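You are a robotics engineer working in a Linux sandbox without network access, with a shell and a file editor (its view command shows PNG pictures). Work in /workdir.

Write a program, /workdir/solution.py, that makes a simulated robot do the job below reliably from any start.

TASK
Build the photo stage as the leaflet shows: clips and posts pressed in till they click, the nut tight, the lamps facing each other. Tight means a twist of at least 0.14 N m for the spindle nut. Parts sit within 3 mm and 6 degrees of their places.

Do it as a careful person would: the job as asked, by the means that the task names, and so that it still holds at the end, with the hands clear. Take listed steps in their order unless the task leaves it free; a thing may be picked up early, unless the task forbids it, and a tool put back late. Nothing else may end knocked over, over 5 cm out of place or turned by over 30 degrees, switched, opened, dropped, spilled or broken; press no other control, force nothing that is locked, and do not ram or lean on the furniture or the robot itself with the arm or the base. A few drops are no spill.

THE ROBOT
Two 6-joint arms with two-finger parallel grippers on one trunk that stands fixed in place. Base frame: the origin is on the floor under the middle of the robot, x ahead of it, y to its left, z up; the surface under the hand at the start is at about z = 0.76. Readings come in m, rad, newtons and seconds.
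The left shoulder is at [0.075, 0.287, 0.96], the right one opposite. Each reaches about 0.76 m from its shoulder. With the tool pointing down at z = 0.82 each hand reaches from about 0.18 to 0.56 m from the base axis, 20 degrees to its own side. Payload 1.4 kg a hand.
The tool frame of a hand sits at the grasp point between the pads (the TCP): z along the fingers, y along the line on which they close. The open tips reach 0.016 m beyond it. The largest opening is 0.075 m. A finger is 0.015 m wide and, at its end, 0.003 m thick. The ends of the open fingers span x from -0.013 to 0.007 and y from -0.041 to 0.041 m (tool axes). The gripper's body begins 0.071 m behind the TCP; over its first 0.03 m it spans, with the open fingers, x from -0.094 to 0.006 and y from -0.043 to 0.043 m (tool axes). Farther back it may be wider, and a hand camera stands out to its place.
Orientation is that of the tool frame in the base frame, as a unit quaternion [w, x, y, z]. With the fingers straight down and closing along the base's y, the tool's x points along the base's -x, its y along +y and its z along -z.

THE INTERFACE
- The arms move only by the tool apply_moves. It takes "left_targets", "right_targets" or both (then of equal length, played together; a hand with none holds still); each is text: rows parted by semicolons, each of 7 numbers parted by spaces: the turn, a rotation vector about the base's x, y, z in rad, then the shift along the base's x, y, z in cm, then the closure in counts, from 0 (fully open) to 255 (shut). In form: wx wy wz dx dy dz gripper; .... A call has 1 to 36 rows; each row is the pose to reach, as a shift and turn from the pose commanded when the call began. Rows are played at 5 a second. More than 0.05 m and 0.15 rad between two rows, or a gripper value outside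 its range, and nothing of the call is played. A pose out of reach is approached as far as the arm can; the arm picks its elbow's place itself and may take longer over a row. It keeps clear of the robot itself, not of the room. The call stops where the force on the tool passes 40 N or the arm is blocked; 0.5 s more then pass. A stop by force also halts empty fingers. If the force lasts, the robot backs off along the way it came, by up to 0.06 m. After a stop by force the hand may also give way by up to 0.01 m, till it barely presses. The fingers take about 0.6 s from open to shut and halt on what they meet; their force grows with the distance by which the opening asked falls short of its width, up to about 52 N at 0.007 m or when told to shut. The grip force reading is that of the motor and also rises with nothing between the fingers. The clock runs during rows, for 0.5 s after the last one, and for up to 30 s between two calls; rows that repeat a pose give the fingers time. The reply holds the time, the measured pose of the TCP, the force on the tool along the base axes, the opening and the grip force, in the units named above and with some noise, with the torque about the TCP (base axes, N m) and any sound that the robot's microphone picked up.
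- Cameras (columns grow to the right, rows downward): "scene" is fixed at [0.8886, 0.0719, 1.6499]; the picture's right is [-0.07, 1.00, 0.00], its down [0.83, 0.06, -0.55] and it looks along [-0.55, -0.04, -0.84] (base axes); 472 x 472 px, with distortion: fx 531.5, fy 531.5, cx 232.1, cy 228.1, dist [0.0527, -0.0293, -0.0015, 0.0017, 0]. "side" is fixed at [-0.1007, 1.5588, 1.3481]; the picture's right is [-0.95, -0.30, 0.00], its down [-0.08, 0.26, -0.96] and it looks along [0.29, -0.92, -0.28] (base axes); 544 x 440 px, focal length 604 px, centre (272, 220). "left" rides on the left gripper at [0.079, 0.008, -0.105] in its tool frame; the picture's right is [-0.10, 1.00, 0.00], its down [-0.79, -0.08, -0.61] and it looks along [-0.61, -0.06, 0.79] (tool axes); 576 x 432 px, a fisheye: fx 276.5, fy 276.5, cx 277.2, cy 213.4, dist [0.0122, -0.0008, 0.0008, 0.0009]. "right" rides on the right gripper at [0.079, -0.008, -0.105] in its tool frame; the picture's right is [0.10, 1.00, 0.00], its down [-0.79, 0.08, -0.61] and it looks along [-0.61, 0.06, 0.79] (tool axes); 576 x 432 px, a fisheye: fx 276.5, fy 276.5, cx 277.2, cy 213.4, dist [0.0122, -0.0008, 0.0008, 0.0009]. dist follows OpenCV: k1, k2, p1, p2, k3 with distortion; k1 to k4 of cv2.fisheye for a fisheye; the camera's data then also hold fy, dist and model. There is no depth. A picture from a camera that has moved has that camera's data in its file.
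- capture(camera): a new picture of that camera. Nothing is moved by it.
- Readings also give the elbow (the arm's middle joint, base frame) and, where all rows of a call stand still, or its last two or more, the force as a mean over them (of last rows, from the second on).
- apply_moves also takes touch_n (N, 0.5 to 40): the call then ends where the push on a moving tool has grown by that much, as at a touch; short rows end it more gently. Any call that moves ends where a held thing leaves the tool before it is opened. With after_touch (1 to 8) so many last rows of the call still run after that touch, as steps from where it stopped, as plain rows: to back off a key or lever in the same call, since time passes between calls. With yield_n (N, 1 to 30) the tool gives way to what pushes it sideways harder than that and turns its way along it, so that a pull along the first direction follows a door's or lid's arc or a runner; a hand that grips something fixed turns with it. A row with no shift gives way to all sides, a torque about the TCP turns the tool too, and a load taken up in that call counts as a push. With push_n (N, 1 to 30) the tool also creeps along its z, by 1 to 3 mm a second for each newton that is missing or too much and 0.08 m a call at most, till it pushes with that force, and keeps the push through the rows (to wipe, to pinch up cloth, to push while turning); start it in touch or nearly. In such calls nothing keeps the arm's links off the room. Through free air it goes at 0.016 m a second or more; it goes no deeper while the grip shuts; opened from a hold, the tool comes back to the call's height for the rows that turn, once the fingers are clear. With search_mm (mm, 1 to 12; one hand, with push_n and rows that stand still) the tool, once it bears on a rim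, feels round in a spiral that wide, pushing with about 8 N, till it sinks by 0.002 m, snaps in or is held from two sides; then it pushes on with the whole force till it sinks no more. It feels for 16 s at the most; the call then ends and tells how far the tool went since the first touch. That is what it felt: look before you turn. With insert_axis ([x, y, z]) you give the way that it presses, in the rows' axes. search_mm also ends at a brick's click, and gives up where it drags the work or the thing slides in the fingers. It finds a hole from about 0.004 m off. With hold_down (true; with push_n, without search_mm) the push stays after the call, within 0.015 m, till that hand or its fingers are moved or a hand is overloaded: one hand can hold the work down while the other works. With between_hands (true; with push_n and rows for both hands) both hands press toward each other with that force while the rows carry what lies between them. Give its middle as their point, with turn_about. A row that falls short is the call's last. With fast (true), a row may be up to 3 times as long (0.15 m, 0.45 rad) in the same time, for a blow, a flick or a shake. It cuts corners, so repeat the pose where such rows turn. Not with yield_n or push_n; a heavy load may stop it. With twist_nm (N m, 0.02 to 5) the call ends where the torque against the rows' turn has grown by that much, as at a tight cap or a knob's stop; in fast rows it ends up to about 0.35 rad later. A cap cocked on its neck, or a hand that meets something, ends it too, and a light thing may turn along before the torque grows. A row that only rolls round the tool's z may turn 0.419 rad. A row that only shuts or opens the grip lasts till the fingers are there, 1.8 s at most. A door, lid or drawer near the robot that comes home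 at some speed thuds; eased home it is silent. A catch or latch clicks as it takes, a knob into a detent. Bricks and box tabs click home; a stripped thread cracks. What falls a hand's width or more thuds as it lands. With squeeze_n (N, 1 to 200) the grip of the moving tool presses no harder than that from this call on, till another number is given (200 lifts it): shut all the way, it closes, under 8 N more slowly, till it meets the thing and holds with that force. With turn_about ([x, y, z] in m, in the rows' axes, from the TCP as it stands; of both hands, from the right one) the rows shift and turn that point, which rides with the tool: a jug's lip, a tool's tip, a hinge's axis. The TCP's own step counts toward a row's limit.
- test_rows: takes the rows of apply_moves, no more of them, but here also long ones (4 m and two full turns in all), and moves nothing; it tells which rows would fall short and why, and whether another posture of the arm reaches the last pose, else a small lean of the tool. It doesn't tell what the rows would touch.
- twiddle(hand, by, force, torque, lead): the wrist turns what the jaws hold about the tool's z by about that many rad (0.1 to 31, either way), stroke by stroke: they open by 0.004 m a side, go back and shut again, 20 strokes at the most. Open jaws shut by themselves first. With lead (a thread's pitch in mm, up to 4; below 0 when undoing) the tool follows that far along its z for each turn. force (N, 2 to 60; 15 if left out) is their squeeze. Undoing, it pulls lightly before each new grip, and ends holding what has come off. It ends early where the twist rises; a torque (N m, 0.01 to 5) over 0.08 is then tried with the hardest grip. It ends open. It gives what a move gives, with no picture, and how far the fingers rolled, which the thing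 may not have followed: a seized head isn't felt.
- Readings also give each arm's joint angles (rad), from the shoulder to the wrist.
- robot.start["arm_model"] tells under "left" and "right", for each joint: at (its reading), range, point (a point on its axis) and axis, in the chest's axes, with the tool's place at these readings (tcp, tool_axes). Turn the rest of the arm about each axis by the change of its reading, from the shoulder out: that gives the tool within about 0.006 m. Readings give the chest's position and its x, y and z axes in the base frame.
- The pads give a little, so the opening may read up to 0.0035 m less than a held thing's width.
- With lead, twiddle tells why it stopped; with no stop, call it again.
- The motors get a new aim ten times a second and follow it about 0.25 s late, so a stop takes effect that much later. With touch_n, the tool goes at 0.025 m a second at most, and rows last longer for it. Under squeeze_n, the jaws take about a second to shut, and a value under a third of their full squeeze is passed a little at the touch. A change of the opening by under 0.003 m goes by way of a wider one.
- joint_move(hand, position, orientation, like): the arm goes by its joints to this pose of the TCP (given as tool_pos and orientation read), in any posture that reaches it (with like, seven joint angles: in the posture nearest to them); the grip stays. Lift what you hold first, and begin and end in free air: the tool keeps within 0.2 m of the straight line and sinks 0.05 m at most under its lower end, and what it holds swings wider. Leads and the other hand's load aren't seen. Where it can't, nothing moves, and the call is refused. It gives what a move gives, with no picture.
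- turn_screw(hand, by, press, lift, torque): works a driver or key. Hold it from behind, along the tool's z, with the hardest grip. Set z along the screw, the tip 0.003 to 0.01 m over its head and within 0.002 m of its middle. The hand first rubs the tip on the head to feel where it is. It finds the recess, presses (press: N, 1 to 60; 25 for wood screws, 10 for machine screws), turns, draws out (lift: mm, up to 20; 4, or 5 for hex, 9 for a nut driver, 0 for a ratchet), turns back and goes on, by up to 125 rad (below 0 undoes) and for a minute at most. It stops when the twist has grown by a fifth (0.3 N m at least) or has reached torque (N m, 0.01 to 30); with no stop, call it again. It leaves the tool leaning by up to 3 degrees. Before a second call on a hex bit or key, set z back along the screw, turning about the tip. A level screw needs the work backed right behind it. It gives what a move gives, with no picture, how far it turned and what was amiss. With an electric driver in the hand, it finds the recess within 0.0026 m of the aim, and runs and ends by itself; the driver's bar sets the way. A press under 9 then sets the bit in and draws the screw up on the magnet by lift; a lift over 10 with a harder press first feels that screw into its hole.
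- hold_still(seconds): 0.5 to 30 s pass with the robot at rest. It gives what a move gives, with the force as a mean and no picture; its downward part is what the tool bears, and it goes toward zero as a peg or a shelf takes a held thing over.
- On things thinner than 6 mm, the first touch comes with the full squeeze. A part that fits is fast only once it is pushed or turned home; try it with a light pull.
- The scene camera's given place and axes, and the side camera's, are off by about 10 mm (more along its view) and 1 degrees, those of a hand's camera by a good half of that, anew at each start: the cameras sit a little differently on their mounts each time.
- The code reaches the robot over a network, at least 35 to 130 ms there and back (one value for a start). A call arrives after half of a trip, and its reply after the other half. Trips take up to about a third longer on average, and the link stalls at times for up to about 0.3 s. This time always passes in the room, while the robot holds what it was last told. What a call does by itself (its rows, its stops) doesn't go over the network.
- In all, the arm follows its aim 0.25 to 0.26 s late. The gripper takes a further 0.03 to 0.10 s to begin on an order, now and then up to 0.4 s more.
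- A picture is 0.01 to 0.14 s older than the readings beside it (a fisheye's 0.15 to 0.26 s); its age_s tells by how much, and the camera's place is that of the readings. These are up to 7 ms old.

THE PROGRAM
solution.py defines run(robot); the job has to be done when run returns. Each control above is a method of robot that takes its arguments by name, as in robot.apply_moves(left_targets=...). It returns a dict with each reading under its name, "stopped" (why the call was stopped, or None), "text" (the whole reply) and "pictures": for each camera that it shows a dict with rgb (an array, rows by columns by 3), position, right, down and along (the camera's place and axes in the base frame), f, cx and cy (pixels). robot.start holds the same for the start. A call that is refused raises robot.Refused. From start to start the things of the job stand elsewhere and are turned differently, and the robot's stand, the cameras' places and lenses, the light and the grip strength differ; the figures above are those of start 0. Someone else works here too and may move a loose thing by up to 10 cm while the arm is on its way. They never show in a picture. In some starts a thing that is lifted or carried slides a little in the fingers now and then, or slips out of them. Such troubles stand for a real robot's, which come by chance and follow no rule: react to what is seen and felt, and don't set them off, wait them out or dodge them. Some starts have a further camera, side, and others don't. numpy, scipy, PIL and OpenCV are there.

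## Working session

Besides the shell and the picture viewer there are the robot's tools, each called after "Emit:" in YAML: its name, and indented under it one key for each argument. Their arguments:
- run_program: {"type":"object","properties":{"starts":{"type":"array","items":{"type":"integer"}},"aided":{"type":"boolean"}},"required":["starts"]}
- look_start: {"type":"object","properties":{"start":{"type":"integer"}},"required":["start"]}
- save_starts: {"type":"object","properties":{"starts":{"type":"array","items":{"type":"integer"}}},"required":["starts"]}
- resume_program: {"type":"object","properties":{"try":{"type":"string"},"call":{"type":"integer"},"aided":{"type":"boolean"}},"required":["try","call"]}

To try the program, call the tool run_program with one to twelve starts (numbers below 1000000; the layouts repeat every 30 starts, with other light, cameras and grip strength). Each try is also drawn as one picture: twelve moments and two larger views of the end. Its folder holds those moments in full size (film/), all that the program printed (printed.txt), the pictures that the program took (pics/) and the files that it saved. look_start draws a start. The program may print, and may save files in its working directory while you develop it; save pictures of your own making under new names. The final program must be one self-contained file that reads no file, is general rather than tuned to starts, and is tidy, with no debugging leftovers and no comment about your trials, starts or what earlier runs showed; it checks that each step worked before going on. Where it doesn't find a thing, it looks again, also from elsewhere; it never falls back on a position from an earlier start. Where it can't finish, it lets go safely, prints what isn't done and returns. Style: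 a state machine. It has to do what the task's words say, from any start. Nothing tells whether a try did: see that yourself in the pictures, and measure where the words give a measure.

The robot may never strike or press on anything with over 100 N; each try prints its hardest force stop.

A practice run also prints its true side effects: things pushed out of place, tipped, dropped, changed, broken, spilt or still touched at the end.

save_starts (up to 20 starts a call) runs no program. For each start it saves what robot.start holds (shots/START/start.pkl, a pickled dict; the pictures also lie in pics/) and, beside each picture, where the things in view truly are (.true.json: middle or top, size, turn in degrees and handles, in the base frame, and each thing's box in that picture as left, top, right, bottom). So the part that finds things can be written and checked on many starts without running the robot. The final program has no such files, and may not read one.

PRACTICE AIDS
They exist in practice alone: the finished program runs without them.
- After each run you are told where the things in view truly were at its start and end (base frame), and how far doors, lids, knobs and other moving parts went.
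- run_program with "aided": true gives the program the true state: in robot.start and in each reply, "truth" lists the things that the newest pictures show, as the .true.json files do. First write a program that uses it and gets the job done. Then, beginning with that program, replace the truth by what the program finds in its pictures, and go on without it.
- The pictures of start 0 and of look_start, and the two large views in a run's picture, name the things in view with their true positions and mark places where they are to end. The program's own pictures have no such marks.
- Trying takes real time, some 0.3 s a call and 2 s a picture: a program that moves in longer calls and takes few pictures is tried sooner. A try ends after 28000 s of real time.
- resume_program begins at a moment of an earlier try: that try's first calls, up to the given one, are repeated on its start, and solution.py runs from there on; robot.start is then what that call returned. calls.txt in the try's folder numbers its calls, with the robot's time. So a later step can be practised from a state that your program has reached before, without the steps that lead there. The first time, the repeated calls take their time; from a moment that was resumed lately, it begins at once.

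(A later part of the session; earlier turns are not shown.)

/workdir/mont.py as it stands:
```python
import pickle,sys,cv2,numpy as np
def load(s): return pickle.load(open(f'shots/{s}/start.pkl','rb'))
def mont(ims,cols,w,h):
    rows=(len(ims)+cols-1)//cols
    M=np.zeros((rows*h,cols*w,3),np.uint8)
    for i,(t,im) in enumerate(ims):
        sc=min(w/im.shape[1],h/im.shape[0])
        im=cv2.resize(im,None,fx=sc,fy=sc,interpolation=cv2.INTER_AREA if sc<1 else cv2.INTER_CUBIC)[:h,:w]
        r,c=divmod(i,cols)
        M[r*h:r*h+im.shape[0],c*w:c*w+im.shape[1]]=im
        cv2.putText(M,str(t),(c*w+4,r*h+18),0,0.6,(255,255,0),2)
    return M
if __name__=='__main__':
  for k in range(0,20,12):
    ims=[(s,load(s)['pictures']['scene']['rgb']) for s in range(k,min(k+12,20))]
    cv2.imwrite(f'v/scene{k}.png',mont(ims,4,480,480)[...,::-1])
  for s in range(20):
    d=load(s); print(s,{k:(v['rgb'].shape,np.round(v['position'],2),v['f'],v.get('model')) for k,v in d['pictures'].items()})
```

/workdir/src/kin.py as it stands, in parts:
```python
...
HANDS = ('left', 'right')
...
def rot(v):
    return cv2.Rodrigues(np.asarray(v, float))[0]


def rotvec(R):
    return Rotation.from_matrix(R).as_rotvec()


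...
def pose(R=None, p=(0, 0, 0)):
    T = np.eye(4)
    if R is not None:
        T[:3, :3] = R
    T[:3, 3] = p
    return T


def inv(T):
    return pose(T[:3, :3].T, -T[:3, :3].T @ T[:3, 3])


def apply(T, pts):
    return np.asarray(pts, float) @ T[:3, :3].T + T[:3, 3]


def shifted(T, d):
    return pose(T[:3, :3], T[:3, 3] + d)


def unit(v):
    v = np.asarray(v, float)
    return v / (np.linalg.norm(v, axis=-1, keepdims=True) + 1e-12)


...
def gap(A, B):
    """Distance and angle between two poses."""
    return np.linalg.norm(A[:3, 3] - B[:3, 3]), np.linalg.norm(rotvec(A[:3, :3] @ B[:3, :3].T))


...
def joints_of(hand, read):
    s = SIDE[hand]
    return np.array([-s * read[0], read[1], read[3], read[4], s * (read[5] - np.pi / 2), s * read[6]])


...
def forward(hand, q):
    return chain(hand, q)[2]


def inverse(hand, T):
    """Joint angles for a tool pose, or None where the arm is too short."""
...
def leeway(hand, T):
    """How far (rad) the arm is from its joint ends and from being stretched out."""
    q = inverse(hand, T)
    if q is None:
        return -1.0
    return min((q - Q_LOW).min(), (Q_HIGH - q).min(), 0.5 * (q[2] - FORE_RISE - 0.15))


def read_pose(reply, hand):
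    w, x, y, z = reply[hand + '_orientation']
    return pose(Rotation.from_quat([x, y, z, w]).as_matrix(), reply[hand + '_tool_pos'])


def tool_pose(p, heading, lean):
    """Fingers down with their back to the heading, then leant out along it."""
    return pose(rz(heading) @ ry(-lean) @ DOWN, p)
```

View /workdir/v/a.png

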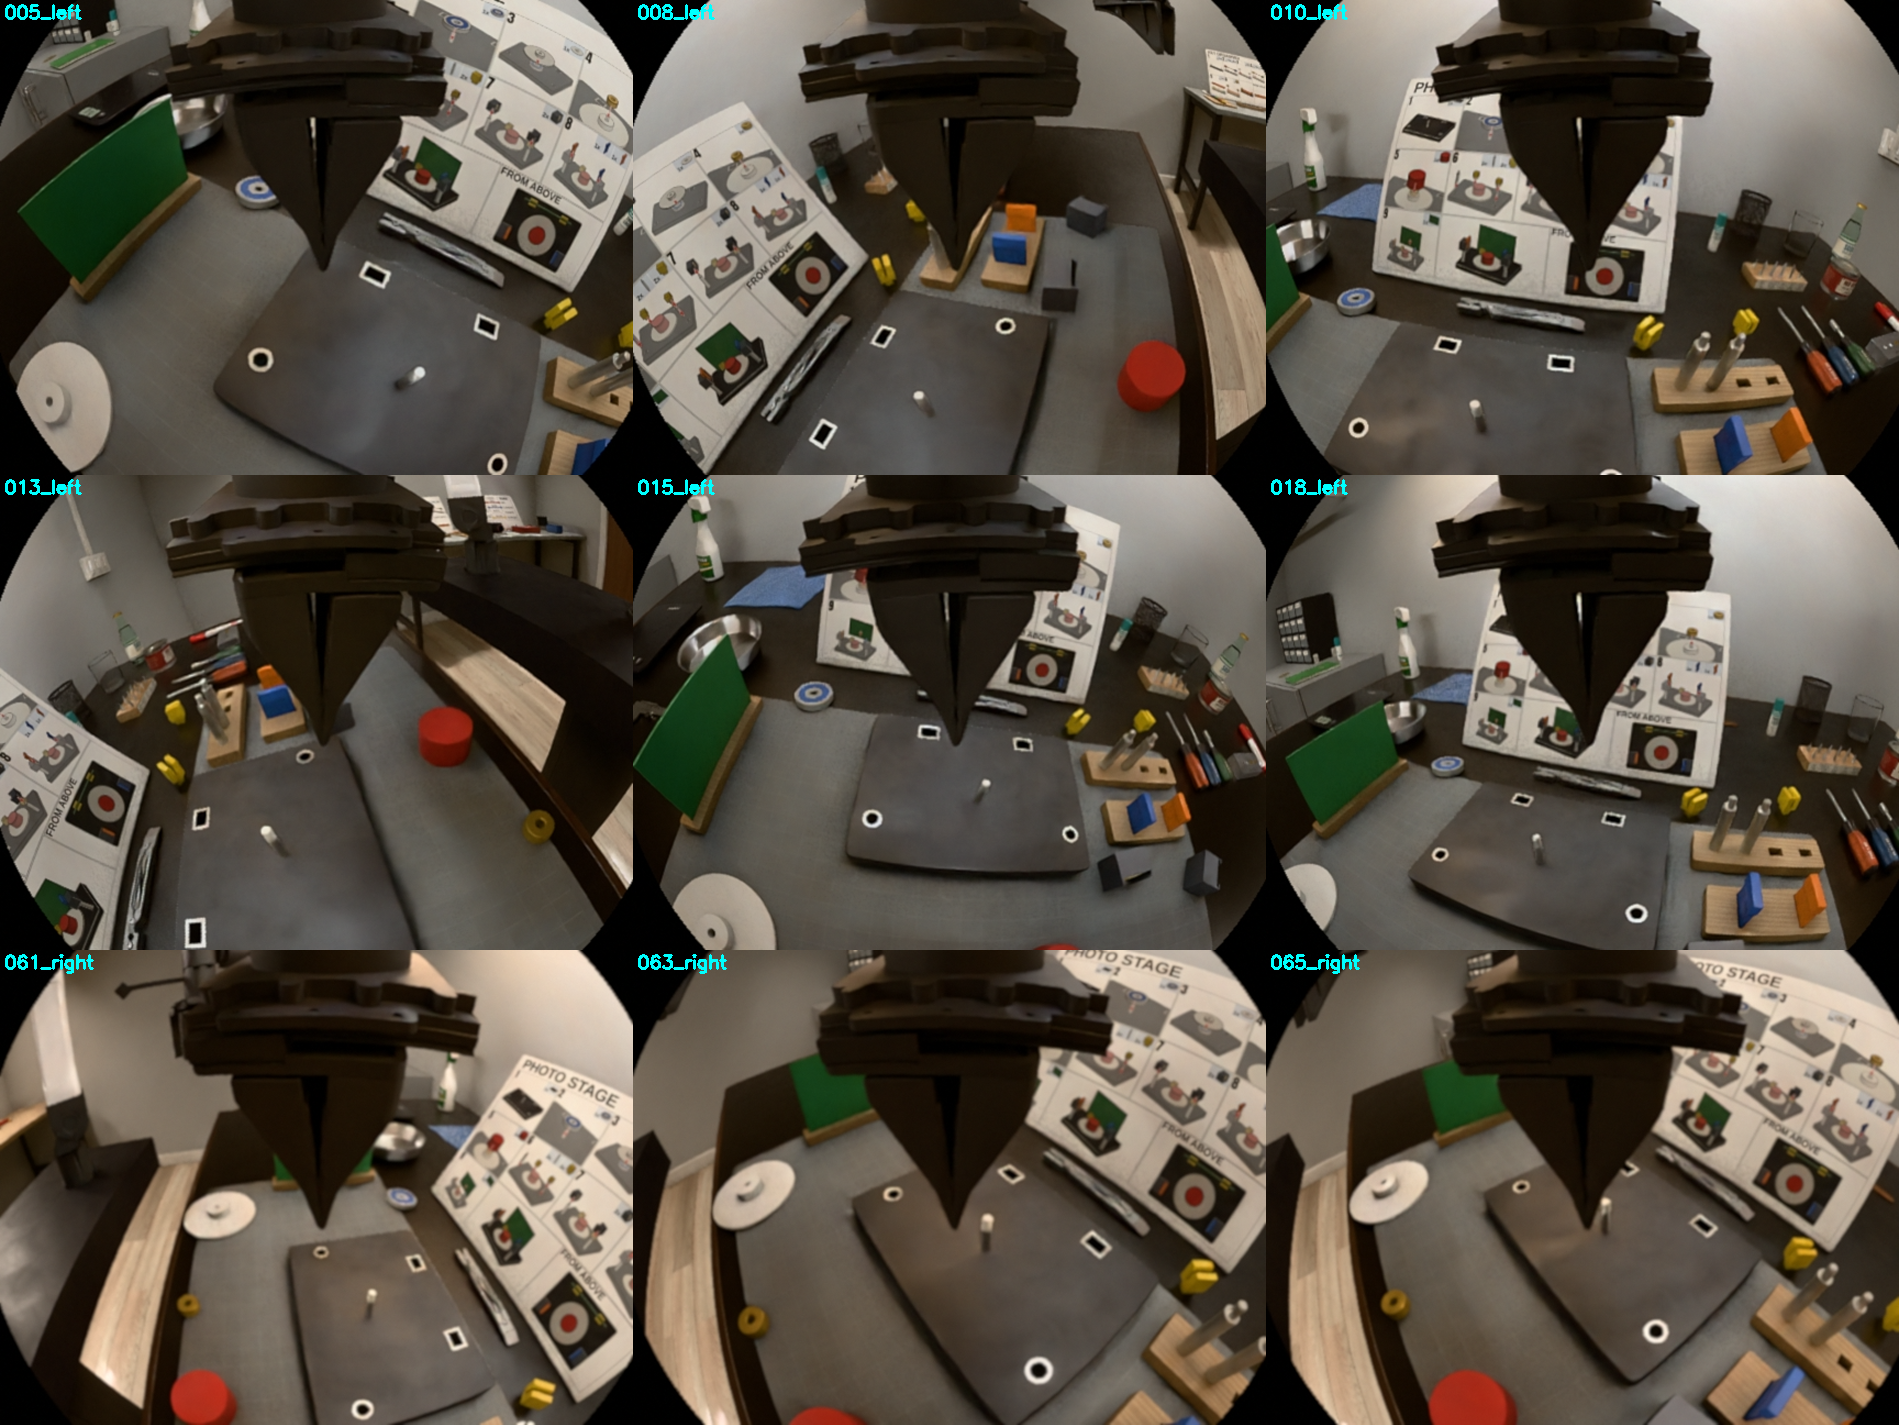

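```bash
cd /workdir; cat > src/cam.py <<'E'


# ---------------------------------------------------------------- pictures

class View:
    """A picture with its lens; T is the camera's pose (x right, y down, z along)."""

    def __init__(self, pic):
        self.rgb = np.asarray(pic['rgb'])
        self.h, self.w = self.rgb.shape[:2]
        u, _, vt = np.linalg.svd(np.array([pic['right'], pic['down'], pic['along']], float).T)
        self.T = pose(u @ vt, pic['position'])
        self.f = np.array([pic['f'], pic.get('fy', pic['f'])], float)
        self.c = np.array([pic['cx'], pic['cy']], float)
        self.fisheye = pic.get('model') == 'fisheye'
        self.k = np.array(pic.get('dist', np.zeros(5)), float)
        self.img = self.rgb.astype(np.float32)

    def lens(self, P):
        """Pixels of points given in the camera's own frame."""
        if self.fisheye:
            r = np.hypot(P[..., 0], P[..., 1]) + 1e-12
            a = np.arctan2(r, P[..., 2])
            k, a2 = self.k, a * a
            s = a * (1 + a2 * (k[0] + a2 * (k[1] + a2 * (k[2] + a2 * k[3])))) / r
            return P[..., :2] * s[..., None] * self.f + self.c
        xy = np.clip(P[..., :2] / np.maximum(P[..., 2:], 1e-3), -1.3, 1.3)
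        x, y, k = xy[..., 0], xy[..., 1], self.k
        r2 = x * x + y * y
        s = 1 + r2 * (k[0] + r2 * (k[1] + r2 * k[4]))
        xd = x * s + 2 * k[2] * x * y + k[3] * (r2 + 2 * x * x)
        yd = y * s + 2 * k[3] * x * y + k[2] * (r2 + 2 * y * y)
        return np.stack([xd, yd], -1) * self.f + self.c

    def project(self, P, T=None):
        return self.lens(apply(inv(self.T if T is None else T), P))

    def bearing(self, uv):
        """Unit rays of pixels in the camera's own frame."""
        xy = (np.asarray(uv, float) - self.c) / self.f
        if self.fisheye:
            d = np.linalg.norm(xy, axis=-1) + 1e-12
            a, k = d, self.k
            for _ in range(4):
                a2 = a * a
                a = d / (1 + a2 * (k[0] + a2 * (k[1] + a2 * (k[2] + a2 * k[3]))))
            return np.concatenate([xy * (np.sin(a) / d)[..., None], np.cos(a)[..., None]], -1)
        P = np.concatenate([xy, np.ones_like(xy[..., :1])], -1)
        for _ in range(4):
            P[..., :2] += xy - (self.lens(P) - self.c) / self.f
        return unit(P)

    def on_level(self, uv, z):
        d = self.bearing(uv) @ self.T[:3, :3].T
        return self.T[:3, 3] + d * ((z - self.T[2, 3]) / np.minimum(d[..., 2:], -1e-3))

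    def inside(self, uv, border=3):
        ok = (uv[..., 0] > border) & (uv[..., 0] < self.w - 1 - border)
        ok &= (uv[..., 1] > border) & (uv[..., 1] < self.h - 1 - border)
        if self.fisheye:
            ok &= np.linalg.norm(uv - self.c, axis=-1) < 282 - border
        return ok

    def sample(self, uv, img=None):
        uv = np.asarray(uv, np.float32)
        flat = uv.reshape(-1, 1, 2) if uv.ndim != 3 else uv
        out = cv2.remap(self.img if img is None else img, flat, None, cv2.INTER_LINEAR,
                        borderMode=cv2.BORDER_REPLICATE)
        return out.reshape(uv.shape[:-1] + out.shape[2:])
E
cat > dev.py <<'E'
import pickle,sys,os,json,glob
for f in os.environ.get('PARTS','kin cam').split():
    exec(open(f'/workdir/src/{f}.py').read())
from scipy.optimize import least_squares
from mont import mont,load
np.set_printoptions(precision=4,suppress=True,linewidth=170)
E
cat > g1.py <<'E'
from dev import *
log=[e for e in pickle.load(open('runs/005_start0/log.pkl','rb')) if e['kind']=='pic']
M0=np.array([[-.055,.1,0],[-.055,-.1,0],[.06,.055,0],[.06,-.055,0]])
B=np.array([.492,.05,.784])
obs=[]
for i,e in enumerate(log):
    v=View(e['pic']); g=v.img.min(2)
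    th=cv2.morphologyEx(g,cv2.MORPH_TOPHAT,np.ones((15,15),np.uint8))
    cands=[]
    m=((th>35)&(g>100)).astype(np.uint8)
    cs,hi=cv2.findContours(m,cv2.RETR_CCOMP,cv2.CHAIN_APPROX_NONE)
    for c,hh in zip(cs,hi[0]):
        if hh[3]>=0 and 15<cv2.contourArea(c)<900:
            par=cs[hh[3]]
            if cv2.contourArea(par)>8*cv2.contourArea(c): continue
            mm=np.zeros_like(m); cv2.drawContours(mm,[c],-1,1,-1)
            if g[mm>0].min()>45: continue
            mo=cv2.moments(c); cands.append([mo['m10']/mo['m00'],mo['m01']/mo['m00']])
    cands=np.array(cands)
    if len(cands)<3: continue
    W=v.on_level(cands,B[2]); 
    best=None
    for k in range(4):
        for w in W:
            d=w-(M0[k]+B)
            if np.linalg.norm(d)>0.04: continue
            D=np.linalg.norm(W[None]-(M0+B+d)[:,None],axis=2)
            sc=np.maximum(0.02-D.min(1),0).sum()
            if best is None or sc>best[0]: best=(sc,D)
    if best is None: continue
    D=best[1]; o={k:cands[D[k].argmin()] for k in range(4) if D[k].min()<0.02}
    obs.append((i,v,o))
print([(i,len(o)) for i,v,o in obs])
full=[x for x in obs if len(x[2])==4]
def marks(p): return np.array([[p[0],p[1],0],[p[0],-p[1],0],[p[2],p[3],0],[p[2],-p[3],0]])
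def camT(v,x): return pose(rot(x[:3])@v.T[:3,:3],v.T[:3,3]+x[3:])
def res(x):
    r=[]
    for j,(i,v,o) in enumerate(full):
        T=camT(v,x[4+6*j:10+6*j]); uv=v.project(marks(x)+B,T)
        r+=[uv[k]-o[k] for k in o]; r.append(x[4+6*j:10+6*j]*[1,1,1,10,10,10])
    return np.concatenate(r)
x=least_squares(res,np.r_[-.055,.1,.06,.055,np.zeros(6*len(full))]).x
print(x[:4],np.std(res(x)))
for j,(i,v,o) in enumerate(full):
    T=camT(v,x[4+6*j:10+6*j]);e=log[i]
    tool=T@inv(v.T)@e['T']
    print(i,e['hand'],np.degrees(x[4+6*j:7+6*j]).round(1),(x[7+6*j:10+6*j]*1000).round(1),'tool',((tool-e['T'])[:3,3]*1000).round(1),'dq',((inverse(e['hand'],tool)-e['q'])*1000).round() if inverse(e['hand'],tool) is not None else None)
pickle.dump((x,[(i,o) for i,v,o in obs],[(i,camT(v,x[4+6*j:10+6*j])) for j,(i,v,o) in enumerate(full)]),open('g1.pkl','wb'))
e=log[0];print(inv(e['T'])@View(e['pic']).T); e=log[-1];print(inv(e['T'])@View(e['pic']).T)
E
python3 g1.py
```

```text
[(0, 4), (1, 3), (2, 3), (3, 3), (4, 4), (5, 4), (6, 4), (7, 4), (9, 3), (10, 4), (12, 3), (13, 3), (14, 3), (15, 4), (16, 3), (17, 4), (19, 3), (20, 4), (21, 4), (22, 4), (23, 4), (24, 3), (25, 3), (26, 3), (27, 3), (28, 4), (29, 3), (30, 2), (31, 4), (32, 1), (33, 1), (34, 3), (35, 3), (37, 4), (38, 2), (39, 2), (40, 2), (41, 3), (42, 3)]
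[-0.0479  0.1006  0.0638  0.0563] 0.07747953205607891
0 left [-0.   0.8 -2.9] [-3.6  4.5 -0. ] tool [-3.5  0.6 -1.2] dq [ -1.  13. -17.  21.  -6. -49.]
4 left [ 0.6 -0.1 -2.8] [-5.1  2.   0.2] tool [-5.5 -1.3  0.2] dq [-12.  -6.   8.   7.   6. -35.]
5 left [ 2.1  1.5 -2.9] [-5.9  3.8 -4.9] tool [-5.7  0.  -6.7] dq [ -9.  18. -10.  19.  -4. -47.]
6 left [ 2.2  1.  -2.4] [-3.6  4.  -4.8] tool [-4.8  1.4 -6.9] dq [ -9.  12.   1.  12.   5. -39.]
7 left [ 2.2  1.2 -1.9] [-4.6  2.2 -2.5] tool [-6.2  1.5 -4.7] dq [-12.  13.  -4.  23.  16. -28.]
10 left [ 1.4  0.5 -3.1] [-5.6  5.7 -4.6] tool [-6.   2.4 -5.4] dq [ -7.   5.   8.   5.   4. -50.]
15 left [ 1.1  0.5 -2.7] [-1.5  9.3 -4.1] tool [-4.7  6.2 -5.9] dq [  1. -11.  40. -12.  -6. -49.]
17 left [ 1.3  1.3 -3. ] [-6.5  6.5 -5.4] tool [-7.1  1.6 -7.8] dq [ -2.   2.  20.  -2. -12. -51.]
20 left [ 1.   0.7 -2.1] [ 2.   4.3 -2.2] tool [-2.   4.3 -4.1] dq [  2.  -9.  35.  -6.  -0. -38.]
21 left [ 1.1  0.4 -2.8] [-0.   9.  -3.4] tool [-3.2  6.3 -4.9] dq [  3. -24.  61. -25.   2. -51.]
22 right [-3.4  3.6  1.6] [ 8.5 -2.6  3.4] tool [ 1.1 -6.1 -4.6] dq [ -11.  125. -210.  176.    2.   39.]
23 right [-2.9  3.8  1.5] [10.9 -8.6  2.1] tool [  3.  -11.6  -5.7] dq None
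28 right [-2.1  3.8  1.3] [  5.7 -11.   -2.1] tool [ -0.3 -11.6 -10.4] dq [-23.  64. -80.  92.  21.  42.]
31 right [-2.7  3.2  2. ] [  3.8 -10.7  -2. ] tool [ -1.4 -10.1  -9.8] dq [ -15.  123. -211.  156.   15.   48.]
37 right [-1.4  3.1  2.1] [  5.5 -12.4  -1.6] tool [ -0.6 -11.5  -7. ] dq [-23.  43. -46.  64.  19.  57.]
[[-0.0966 -0.7877 -0.6084  0.0804]
 [ 0.9953 -0.0762 -0.0594  0.0076]
 [ 0.0005 -0.6113  0.7914 -0.1047]
 [ 0.      0.      0.      1.    ]]
[[ 0.0988 -0.7851 -0.6114  0.08  ]
 [ 0.9951  0.0767  0.0623 -0.0092]
 [-0.002  -0.6146  0.7889 -0.1046]
 [ 0.      0.      0.      1.    ]]
```

```bash
cd /workdir; cat > g2.py <<'E'
from dev import *
log=[e for e in pickle.load(open('runs/005_start0/log.pkl','rb')) if e['kind']=='pic']
x,obs,Ts=pickle.load(open('g1.pkl','rb'))
B=np.array([.492,.05,.784])
def ortho(v,T,o,ax,ay,w,h,res):
    X,Y=np.meshgrid(np.arange(-w/2,w/2,res)+res/2,np.arange(-h/2,h/2,res)+res/2)
    P=o+X[...,None]*ax+Y[...,None]*ay
    uv=v.project(P,T).astype(np.float32)
    return cv2.remap(v.img,uv,None,cv2.INTER_CUBIC)
acc=[]
for i,T in Ts:
    if i>21: continue
    acc.append(ortho(View(log[i]['pic']),T,B,np.array([0,-1.,0]),np.array([-1.,0,0]),.30,.22,.00025))
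A=np.median(acc,0)
A=np.clip((A/255).clip(0)**0.8*255,0,255).astype(np.uint8).copy()
for k in range(-15,16):
    cv2.line(A,(600+k*40,0),(600+k*40,12 if k%5 else 30),(255,255,0)); cv2.line(A,(0,440+k*40),(12 if k%5 else 30,440+k*40),(255,255,0))
cv2.imwrite('v/a.png',A[...,::-1])
E
python3 g2.py
```

```text
(no output)
```

View /workdir/v/a.png

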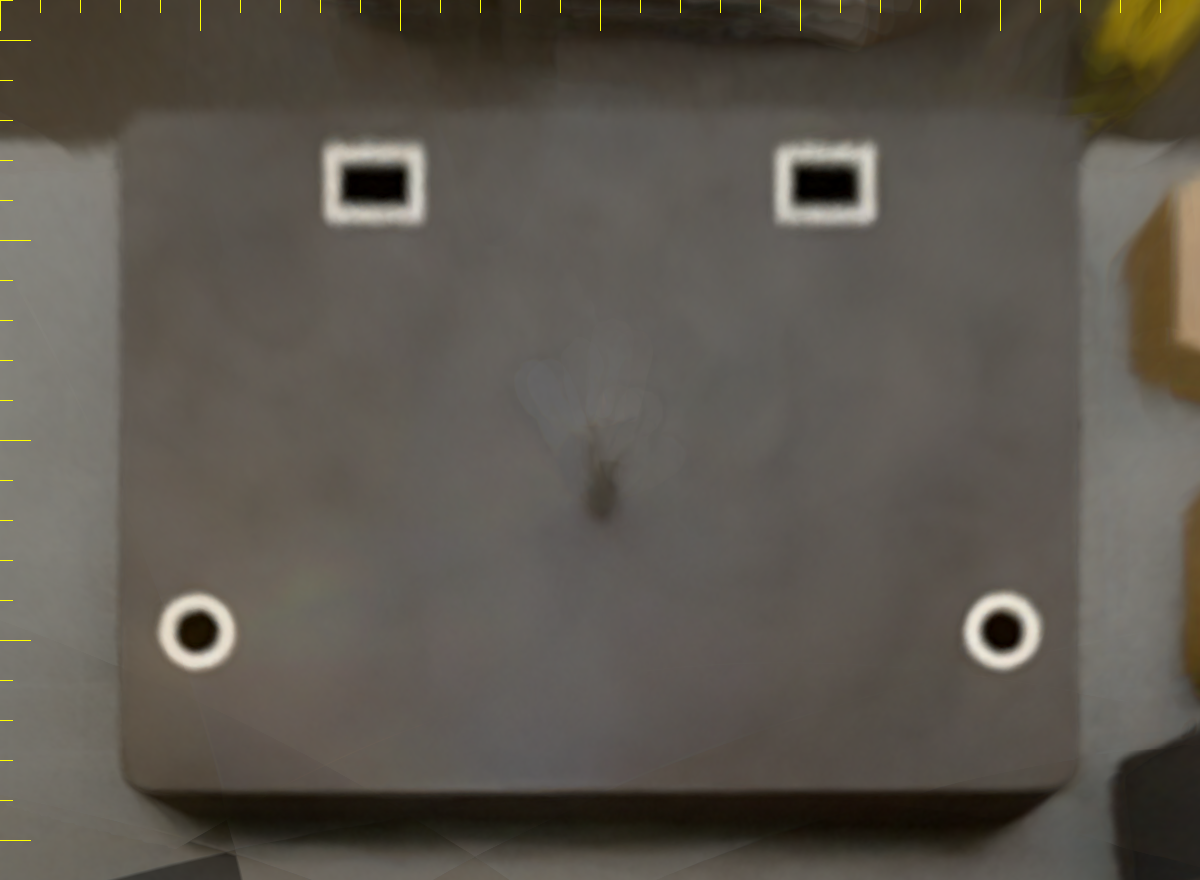

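```bash
cd /workdir; cat > g3.py <<'E'
from dev import *
ims=[]
sizes={}
for s in range(40):
    d=load(s); out=[]
    for h in HANDS:
        v=View(d['pictures'][h]); M=inv(read_pose(d,h))@v.T
        g=v.img.mean(2); L=cv2.Laplacian(cv2.GaussianBlur(g,(0,0),.5),cv2.CV_32F); G=np.hypot(cv2.Sobel(g,5,1,0),cv2.Sobel(g,5,0,1))
        sh=np.percentile(np.abs(L),99.5)/np.percentile(G,99.5)*10
        out.append(f"{h[0]} {(M[:3,3]*1000).round(1)} {M[:3,2].round(3)} sh {sh:.2f} mean {v.img[100:300,150:450].mean((0,1)).round()}")
    if s<12 or s in(16,20,25): print(s,*out)
    for c in ['scene','left','right']:
        for t in json.load(open(f'shots/{s}/pics/000_{c}.true.json'))['things']:
            if 'size' in t: sizes.setdefault(t['name'],set()).add(tuple(t['size']))
print(sizes)
cv2.imwrite('v/a.png',mont([(f'{s}{h[0]}',np.ascontiguousarray(load(s)['pictures'][h]['rgb'][::-1,::-1])) for s in (2,4,8,16,20,24) for h in HANDS],4,480,360)[...,::-1])
E
python3 g3.py
```

```text
0 l [  80.2    7.3 -104.7] [-0.609 -0.06   0.791] sh 1.13 mean [90. 83. 76.] r [  78.7   -8.9 -104.4] [-0.609  0.062  0.791] sh 0.81 mean [103.  87.  72.]
1 l [  78.6    8.6 -104.5] [-0.608 -0.058  0.791] sh 0.79 mean [105. 100.  94.] r [  80.1   -6.9 -104.3] [-0.609  0.06   0.791] sh 1.18 mean [97. 86. 74.]
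2 l [  80.2    7.7 -105. ] [-0.609 -0.06   0.791] sh 1.12 mean [109. 101.  89.] r [  79.5   -8.7 -104.1] [-0.609  0.059  0.791] sh 1.65 mean [128. 105.  83.]
3 l [  78.3    8.6 -104.6] [-0.609 -0.059  0.791] sh 1.27 mean [96. 89. 76.] r [  79.    -6.8 -104.5] [-0.608  0.061  0.792] sh 1.41 mean [100.  92.  82.]
4 l [  79.1    8.7 -104.8] [-0.607 -0.059  0.793] sh 0.96 mean [85. 78. 67.] r [  80.    -7.8 -104.7] [-0.607  0.059  0.792] sh 1.23 mean [74. 67. 59.]
5 l [  77.7    7.7 -104.8] [-0.609 -0.06   0.791] sh 1.48 mean [92. 88. 81.] r [  78.9   -6.8 -104.6] [-0.609  0.058  0.791] sh 0.97 mean [101.  89.  77.]
6 l [  78.1    6.7 -104.6] [-0.61  -0.062  0.79 ] sh 1.40 mean [66. 61. 53.] r [  78.5   -6.5 -104.2] [-0.61   0.057  0.79 ] sh 0.95 mean [90. 80. 70.]
7 l [  79.7    6.7 -104.1] [-0.61 -0.06  0.79] sh 1.70 mean [88. 88. 80.] r [  77.9   -7.8 -104.2] [-0.609  0.06   0.791] sh 1.51 mean [100.  91.  79.]
8 l [  78.5    7.2 -104.5] [-0.61  -0.059  0.79 ] sh 1.13 mean [91. 88. 78.] r [  78.3   -7.  -104.6] [-0.61   0.06   0.791] sh 1.32 mean [98. 87. 77.]
9 l [  79.6    6.9 -104.5] [-0.611 -0.059  0.789] sh 1.51 mean [92. 83. 75.] r [  78.5   -8.3 -104.2] [-0.611  0.06   0.789] sh 1.22 mean [106.  94.  83.]
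10 l [  78.5    8.7 -105. ] [-0.608 -0.059  0.791] sh 1.09 mean [91. 87. 76.] r [  79.6   -6.8 -104.4] [-0.608  0.059  0.792] sh 0.83 mean [122. 115. 102.]
11 l [  80.3    7.8 -104.8] [-0.61  -0.059  0.79 ] sh 1.26 mean [119. 112. 102.] r [  79.2   -8.8 -104.4] [-0.608  0.062  0.791] sh 1.53 mean [117. 107.  96.]
16 l [  78.8    9.1 -104.4] [-0.61 -0.06  0.79] sh 1.07 mean [82. 78. 70.] r [  80.3   -7.  -104.2] [-0.61   0.062  0.79 ] sh 1.19 mean [98. 89. 79.]
20 l [  78.1    8.1 -104.7] [-0.609 -0.059  0.791] sh 1.16 mean [117. 111.  98.] r [  79.2   -6.3 -104.3] [-0.61   0.059  0.79 ] sh 1.22 mean [98. 88. 75.]
25 l [  78.2    8.3 -104.7] [-0.609 -0.06   0.791] sh 1.11 mean [102.  98.  92.] r [  79.2   -6.5 -104.6] [-0.608  0.058  0.791] sh 0.84 mean [113.  99.  86.]
{'stage base': {(0.24, 0.17, 0.059)}, 'bearing ring': {(0.052, 0.052, 0.01)}, 'white platter': {(0.12, 0.12, 0.017)}, 'red plinth': {(0.054, 0.054, 0.033)}, 'green backdrop': {(0.17, 0.003, 0.12)}, 'lamp head': {(0.036, 0.046, 0.036)}, 'orange filter': {(0.01, 0.038, 0.051)}, 'blue filter': {(0.01, 0.038, 0.051)}, 'spindle nut': {(0.026, 0.026, 0.012)}, 'yellow card clip': {(0.024, 0.02, 0.034)}, 'lamp post': {(0.014, 0.014, 0.085)}, 'grey kit board': {(0.64, 0.32, 0.022)}, 'cross screwdriver': {(0.172, 0.026, 0.023)}, 'screw test block': {(0.11, 0.05, 0.02)}, 'vernier calliper': {(0.164, 0.047, 0.003)}, 'magnetic bit handle': {(0.122, 0.026, 0.023)}, 'flat screwdriver': {(0.172, 0.026, 0.023)}, 'pry bar cover plate': {(0.132, 0.018, 0.002)}, 'left cross screw': {(0.008, 0.008, 0.011)}, 'right cross screw': {(0.008, 0.008, 0.011)}, 'left slotted screw': {(0.008, 0.008, 0.011)}}
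```

View /workdir/v/a.png

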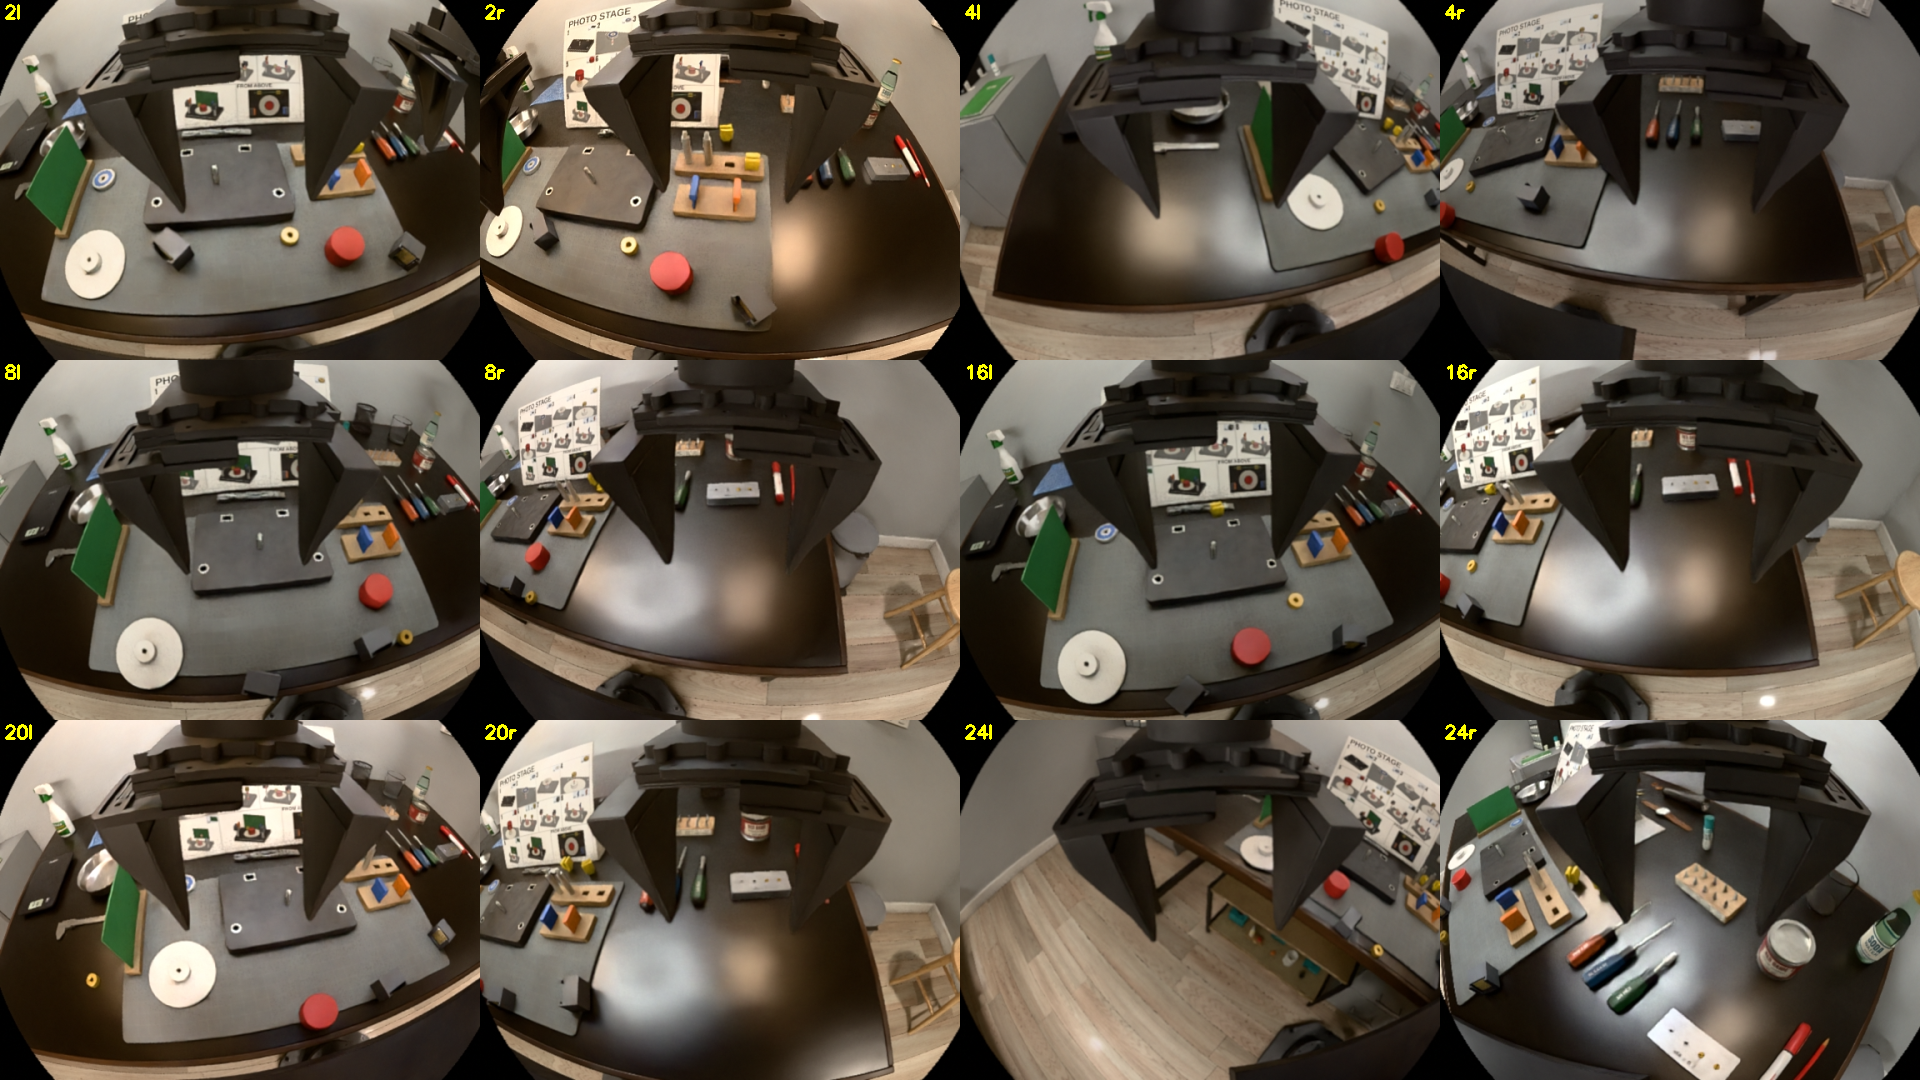

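```bash
cd /workdir; cat > src/e2.py <<'E'
import pickle,time
def run(robot):
    s=robot.start
    t00=time.time(); print('wall',t00)
    cmd={h:read_pose(s,h) for h in HANDS}
    last={h:s for h in HANDS}
    log=[]
    def go(h,T,g=0,hold=0,tag='',**kw):
        A=cmd[h]; qa=inverse(h,A); qb=inverse(h,T)
        n=1
        while True:
            Ts=[forward(h,qa+(qb-qa)*(i/n)) for i in range(n+1)]
            if all(gap(a,b)[0]<0.045 and gap(a,b)[1]<0.14 for a,b in zip(Ts,Ts[1:])): break
            n+=1
        Ts=Ts[1:]+[T]*hold
        rows=[' '.join('%.6f'%v for v in list(rotvec(X[:3,:3]@A[:3,:3].T))+list((X[:3,3]-A[:3,3])*100))+' %d'%g for X in Ts]
        t=time.time()
        r=robot.apply_moves(**{h+'_targets':';'.join(rows)},**kw)
        cmd[h]=T; last[h]=r
        q=joints_of(h,r[h+'_joint angles'])
        print(tag,h[0],n,'mv',np.round((qb-qa)*1000).astype(int),'lag',np.round((qb-q)*1000).astype(int),'mm',np.round((T-read_pose(r,h))[:3,3]*1000,1),r['stopped'],[k for k in r if 'reach' in k],round(time.time()-t,1))
        log.append(dict(kind='move',hand=h,qc=qb,q=q,T=read_pose(r,h),Tc=T,f=r[h+'_wrist_force']))
        return r
    def jm(h,T):
        x,y,z,w=Rotation.from_matrix(T[:3,:3]).as_quat()
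        t=time.time()
        r=robot.joint_move(hand=h,position=list(T[:3,3]),orientation=[w,x,y,z]); cmd[h]=T; last[h]=r
        print('jm',h,np.round((inverse(h,T)-joints_of(h,r[h+'_joint angles']))*1000),r['time'],round(time.time()-t,1))
    def cap(h):
        t=time.time()
        r=robot.capture(camera=h); print('cap',round(time.time()-t,1))
        log.append(dict(kind='pic',hand=h,pic=r['pictures'][h],Ts={k:read_pose(last[k],k) for k in HANDS},w={k:last[k][k+'_width'] for k in HANDS}))
    jm('right',tool_pose([0.35,-0.25,0.92],0.1,0.3))
    jm('left',tool_pose([0.35,0.3,0.98],0.0,0.0))
    h='right'
    go(h,cmd[h],tag='hold');go(h,cmd[h],tag='hold',hold=8)
    for j in range(1):
        for d in [60,0,5,5,5,-20,-20,-10,-10,-10,-5,0,60,10]:
            go(h,forward(h,inverse(h,cmd[h])+d*0.001*np.array([1,1,-1,1,1,1])),tag='step')
    go(h,tool_pose([0.45,-0.2,1.05],0.0,1.0),hold=2); cap(h)
    for g in (128,255): go(h,cmd[h],g=g,hold=4); cap(h)
    go(h,tool_pose([0.40,-0.08,1.0],0.0,0.0),hold=2)
    for hd,p in((-1.57,[0.41,0.0,0.955]),(-1.0,[0.39,0.02,0.95])):
        T=tool_pose(p,hd,0.35)
        T=shifted(T,[0,0.04,0])
        print(leeway('left',T))
        go('left',T,g=255,hold=2); cap('left')
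    pickle.dump(log,open('log.pkl','wb'))
    print('wall',time.time()-t00)
E
cat src/kin.py src/e2.py > solution.py; python3 - <<'E'
import sys; sys.path.insert(0,'src')
from kin import *
for hd,p in((-1.57,[0.41,0.04,0.955]),(-1.0,[0.39,0.06,0.95])): print(leeway('left',tool_pose(p,hd,0.35)))
print(leeway('right',tool_pose([0.40,-0.08,1.0],0.0,0.0)))
E
```

```text
0.3517349794975837
0.547785891546031
-0.1881771321417134
```

```bash
cd /workdir; python3 - <<'E'
s=open('src/e2.py').read()
s=s.replace("tool_pose([0.40,-0.08,1.0],0.0,0.0),hold=2)","tool_pose([0.40,-0.08,0.98],0.0,0.3),hold=2)")
s=s.replace("((-1.57,[0.41,0.0,0.955]),(-1.0,[0.39,0.02,0.95]))","((-1.57,[0.38,0.0,1.0]),(-1.3,[0.33,0.0,0.97]))").replace("tool_pose(p,hd,0.35)","tool_pose(p,hd,0.7)").replace("go('left',T,g=255,hold=2)","go('left',T,g=0,hold=2)")
open('src/e2.py','w').write(s)
import sys; sys.path.insert(0,'src')
from kin import *
for hd,p in((-1.57,[0.38,0.04,1.]),(-1.3,[0.33,0.04,0.97])): print(leeway('left',tool_pose(p,hd,0.7)))
print(leeway('right',tool_pose([0.40,-0.08,.98],0.0,0.3)))
E
cat src/kin.py src/e2.py > solution.py
```

```text
0.5598695343371751
0.7779680074559191
0.3646538249194531
```

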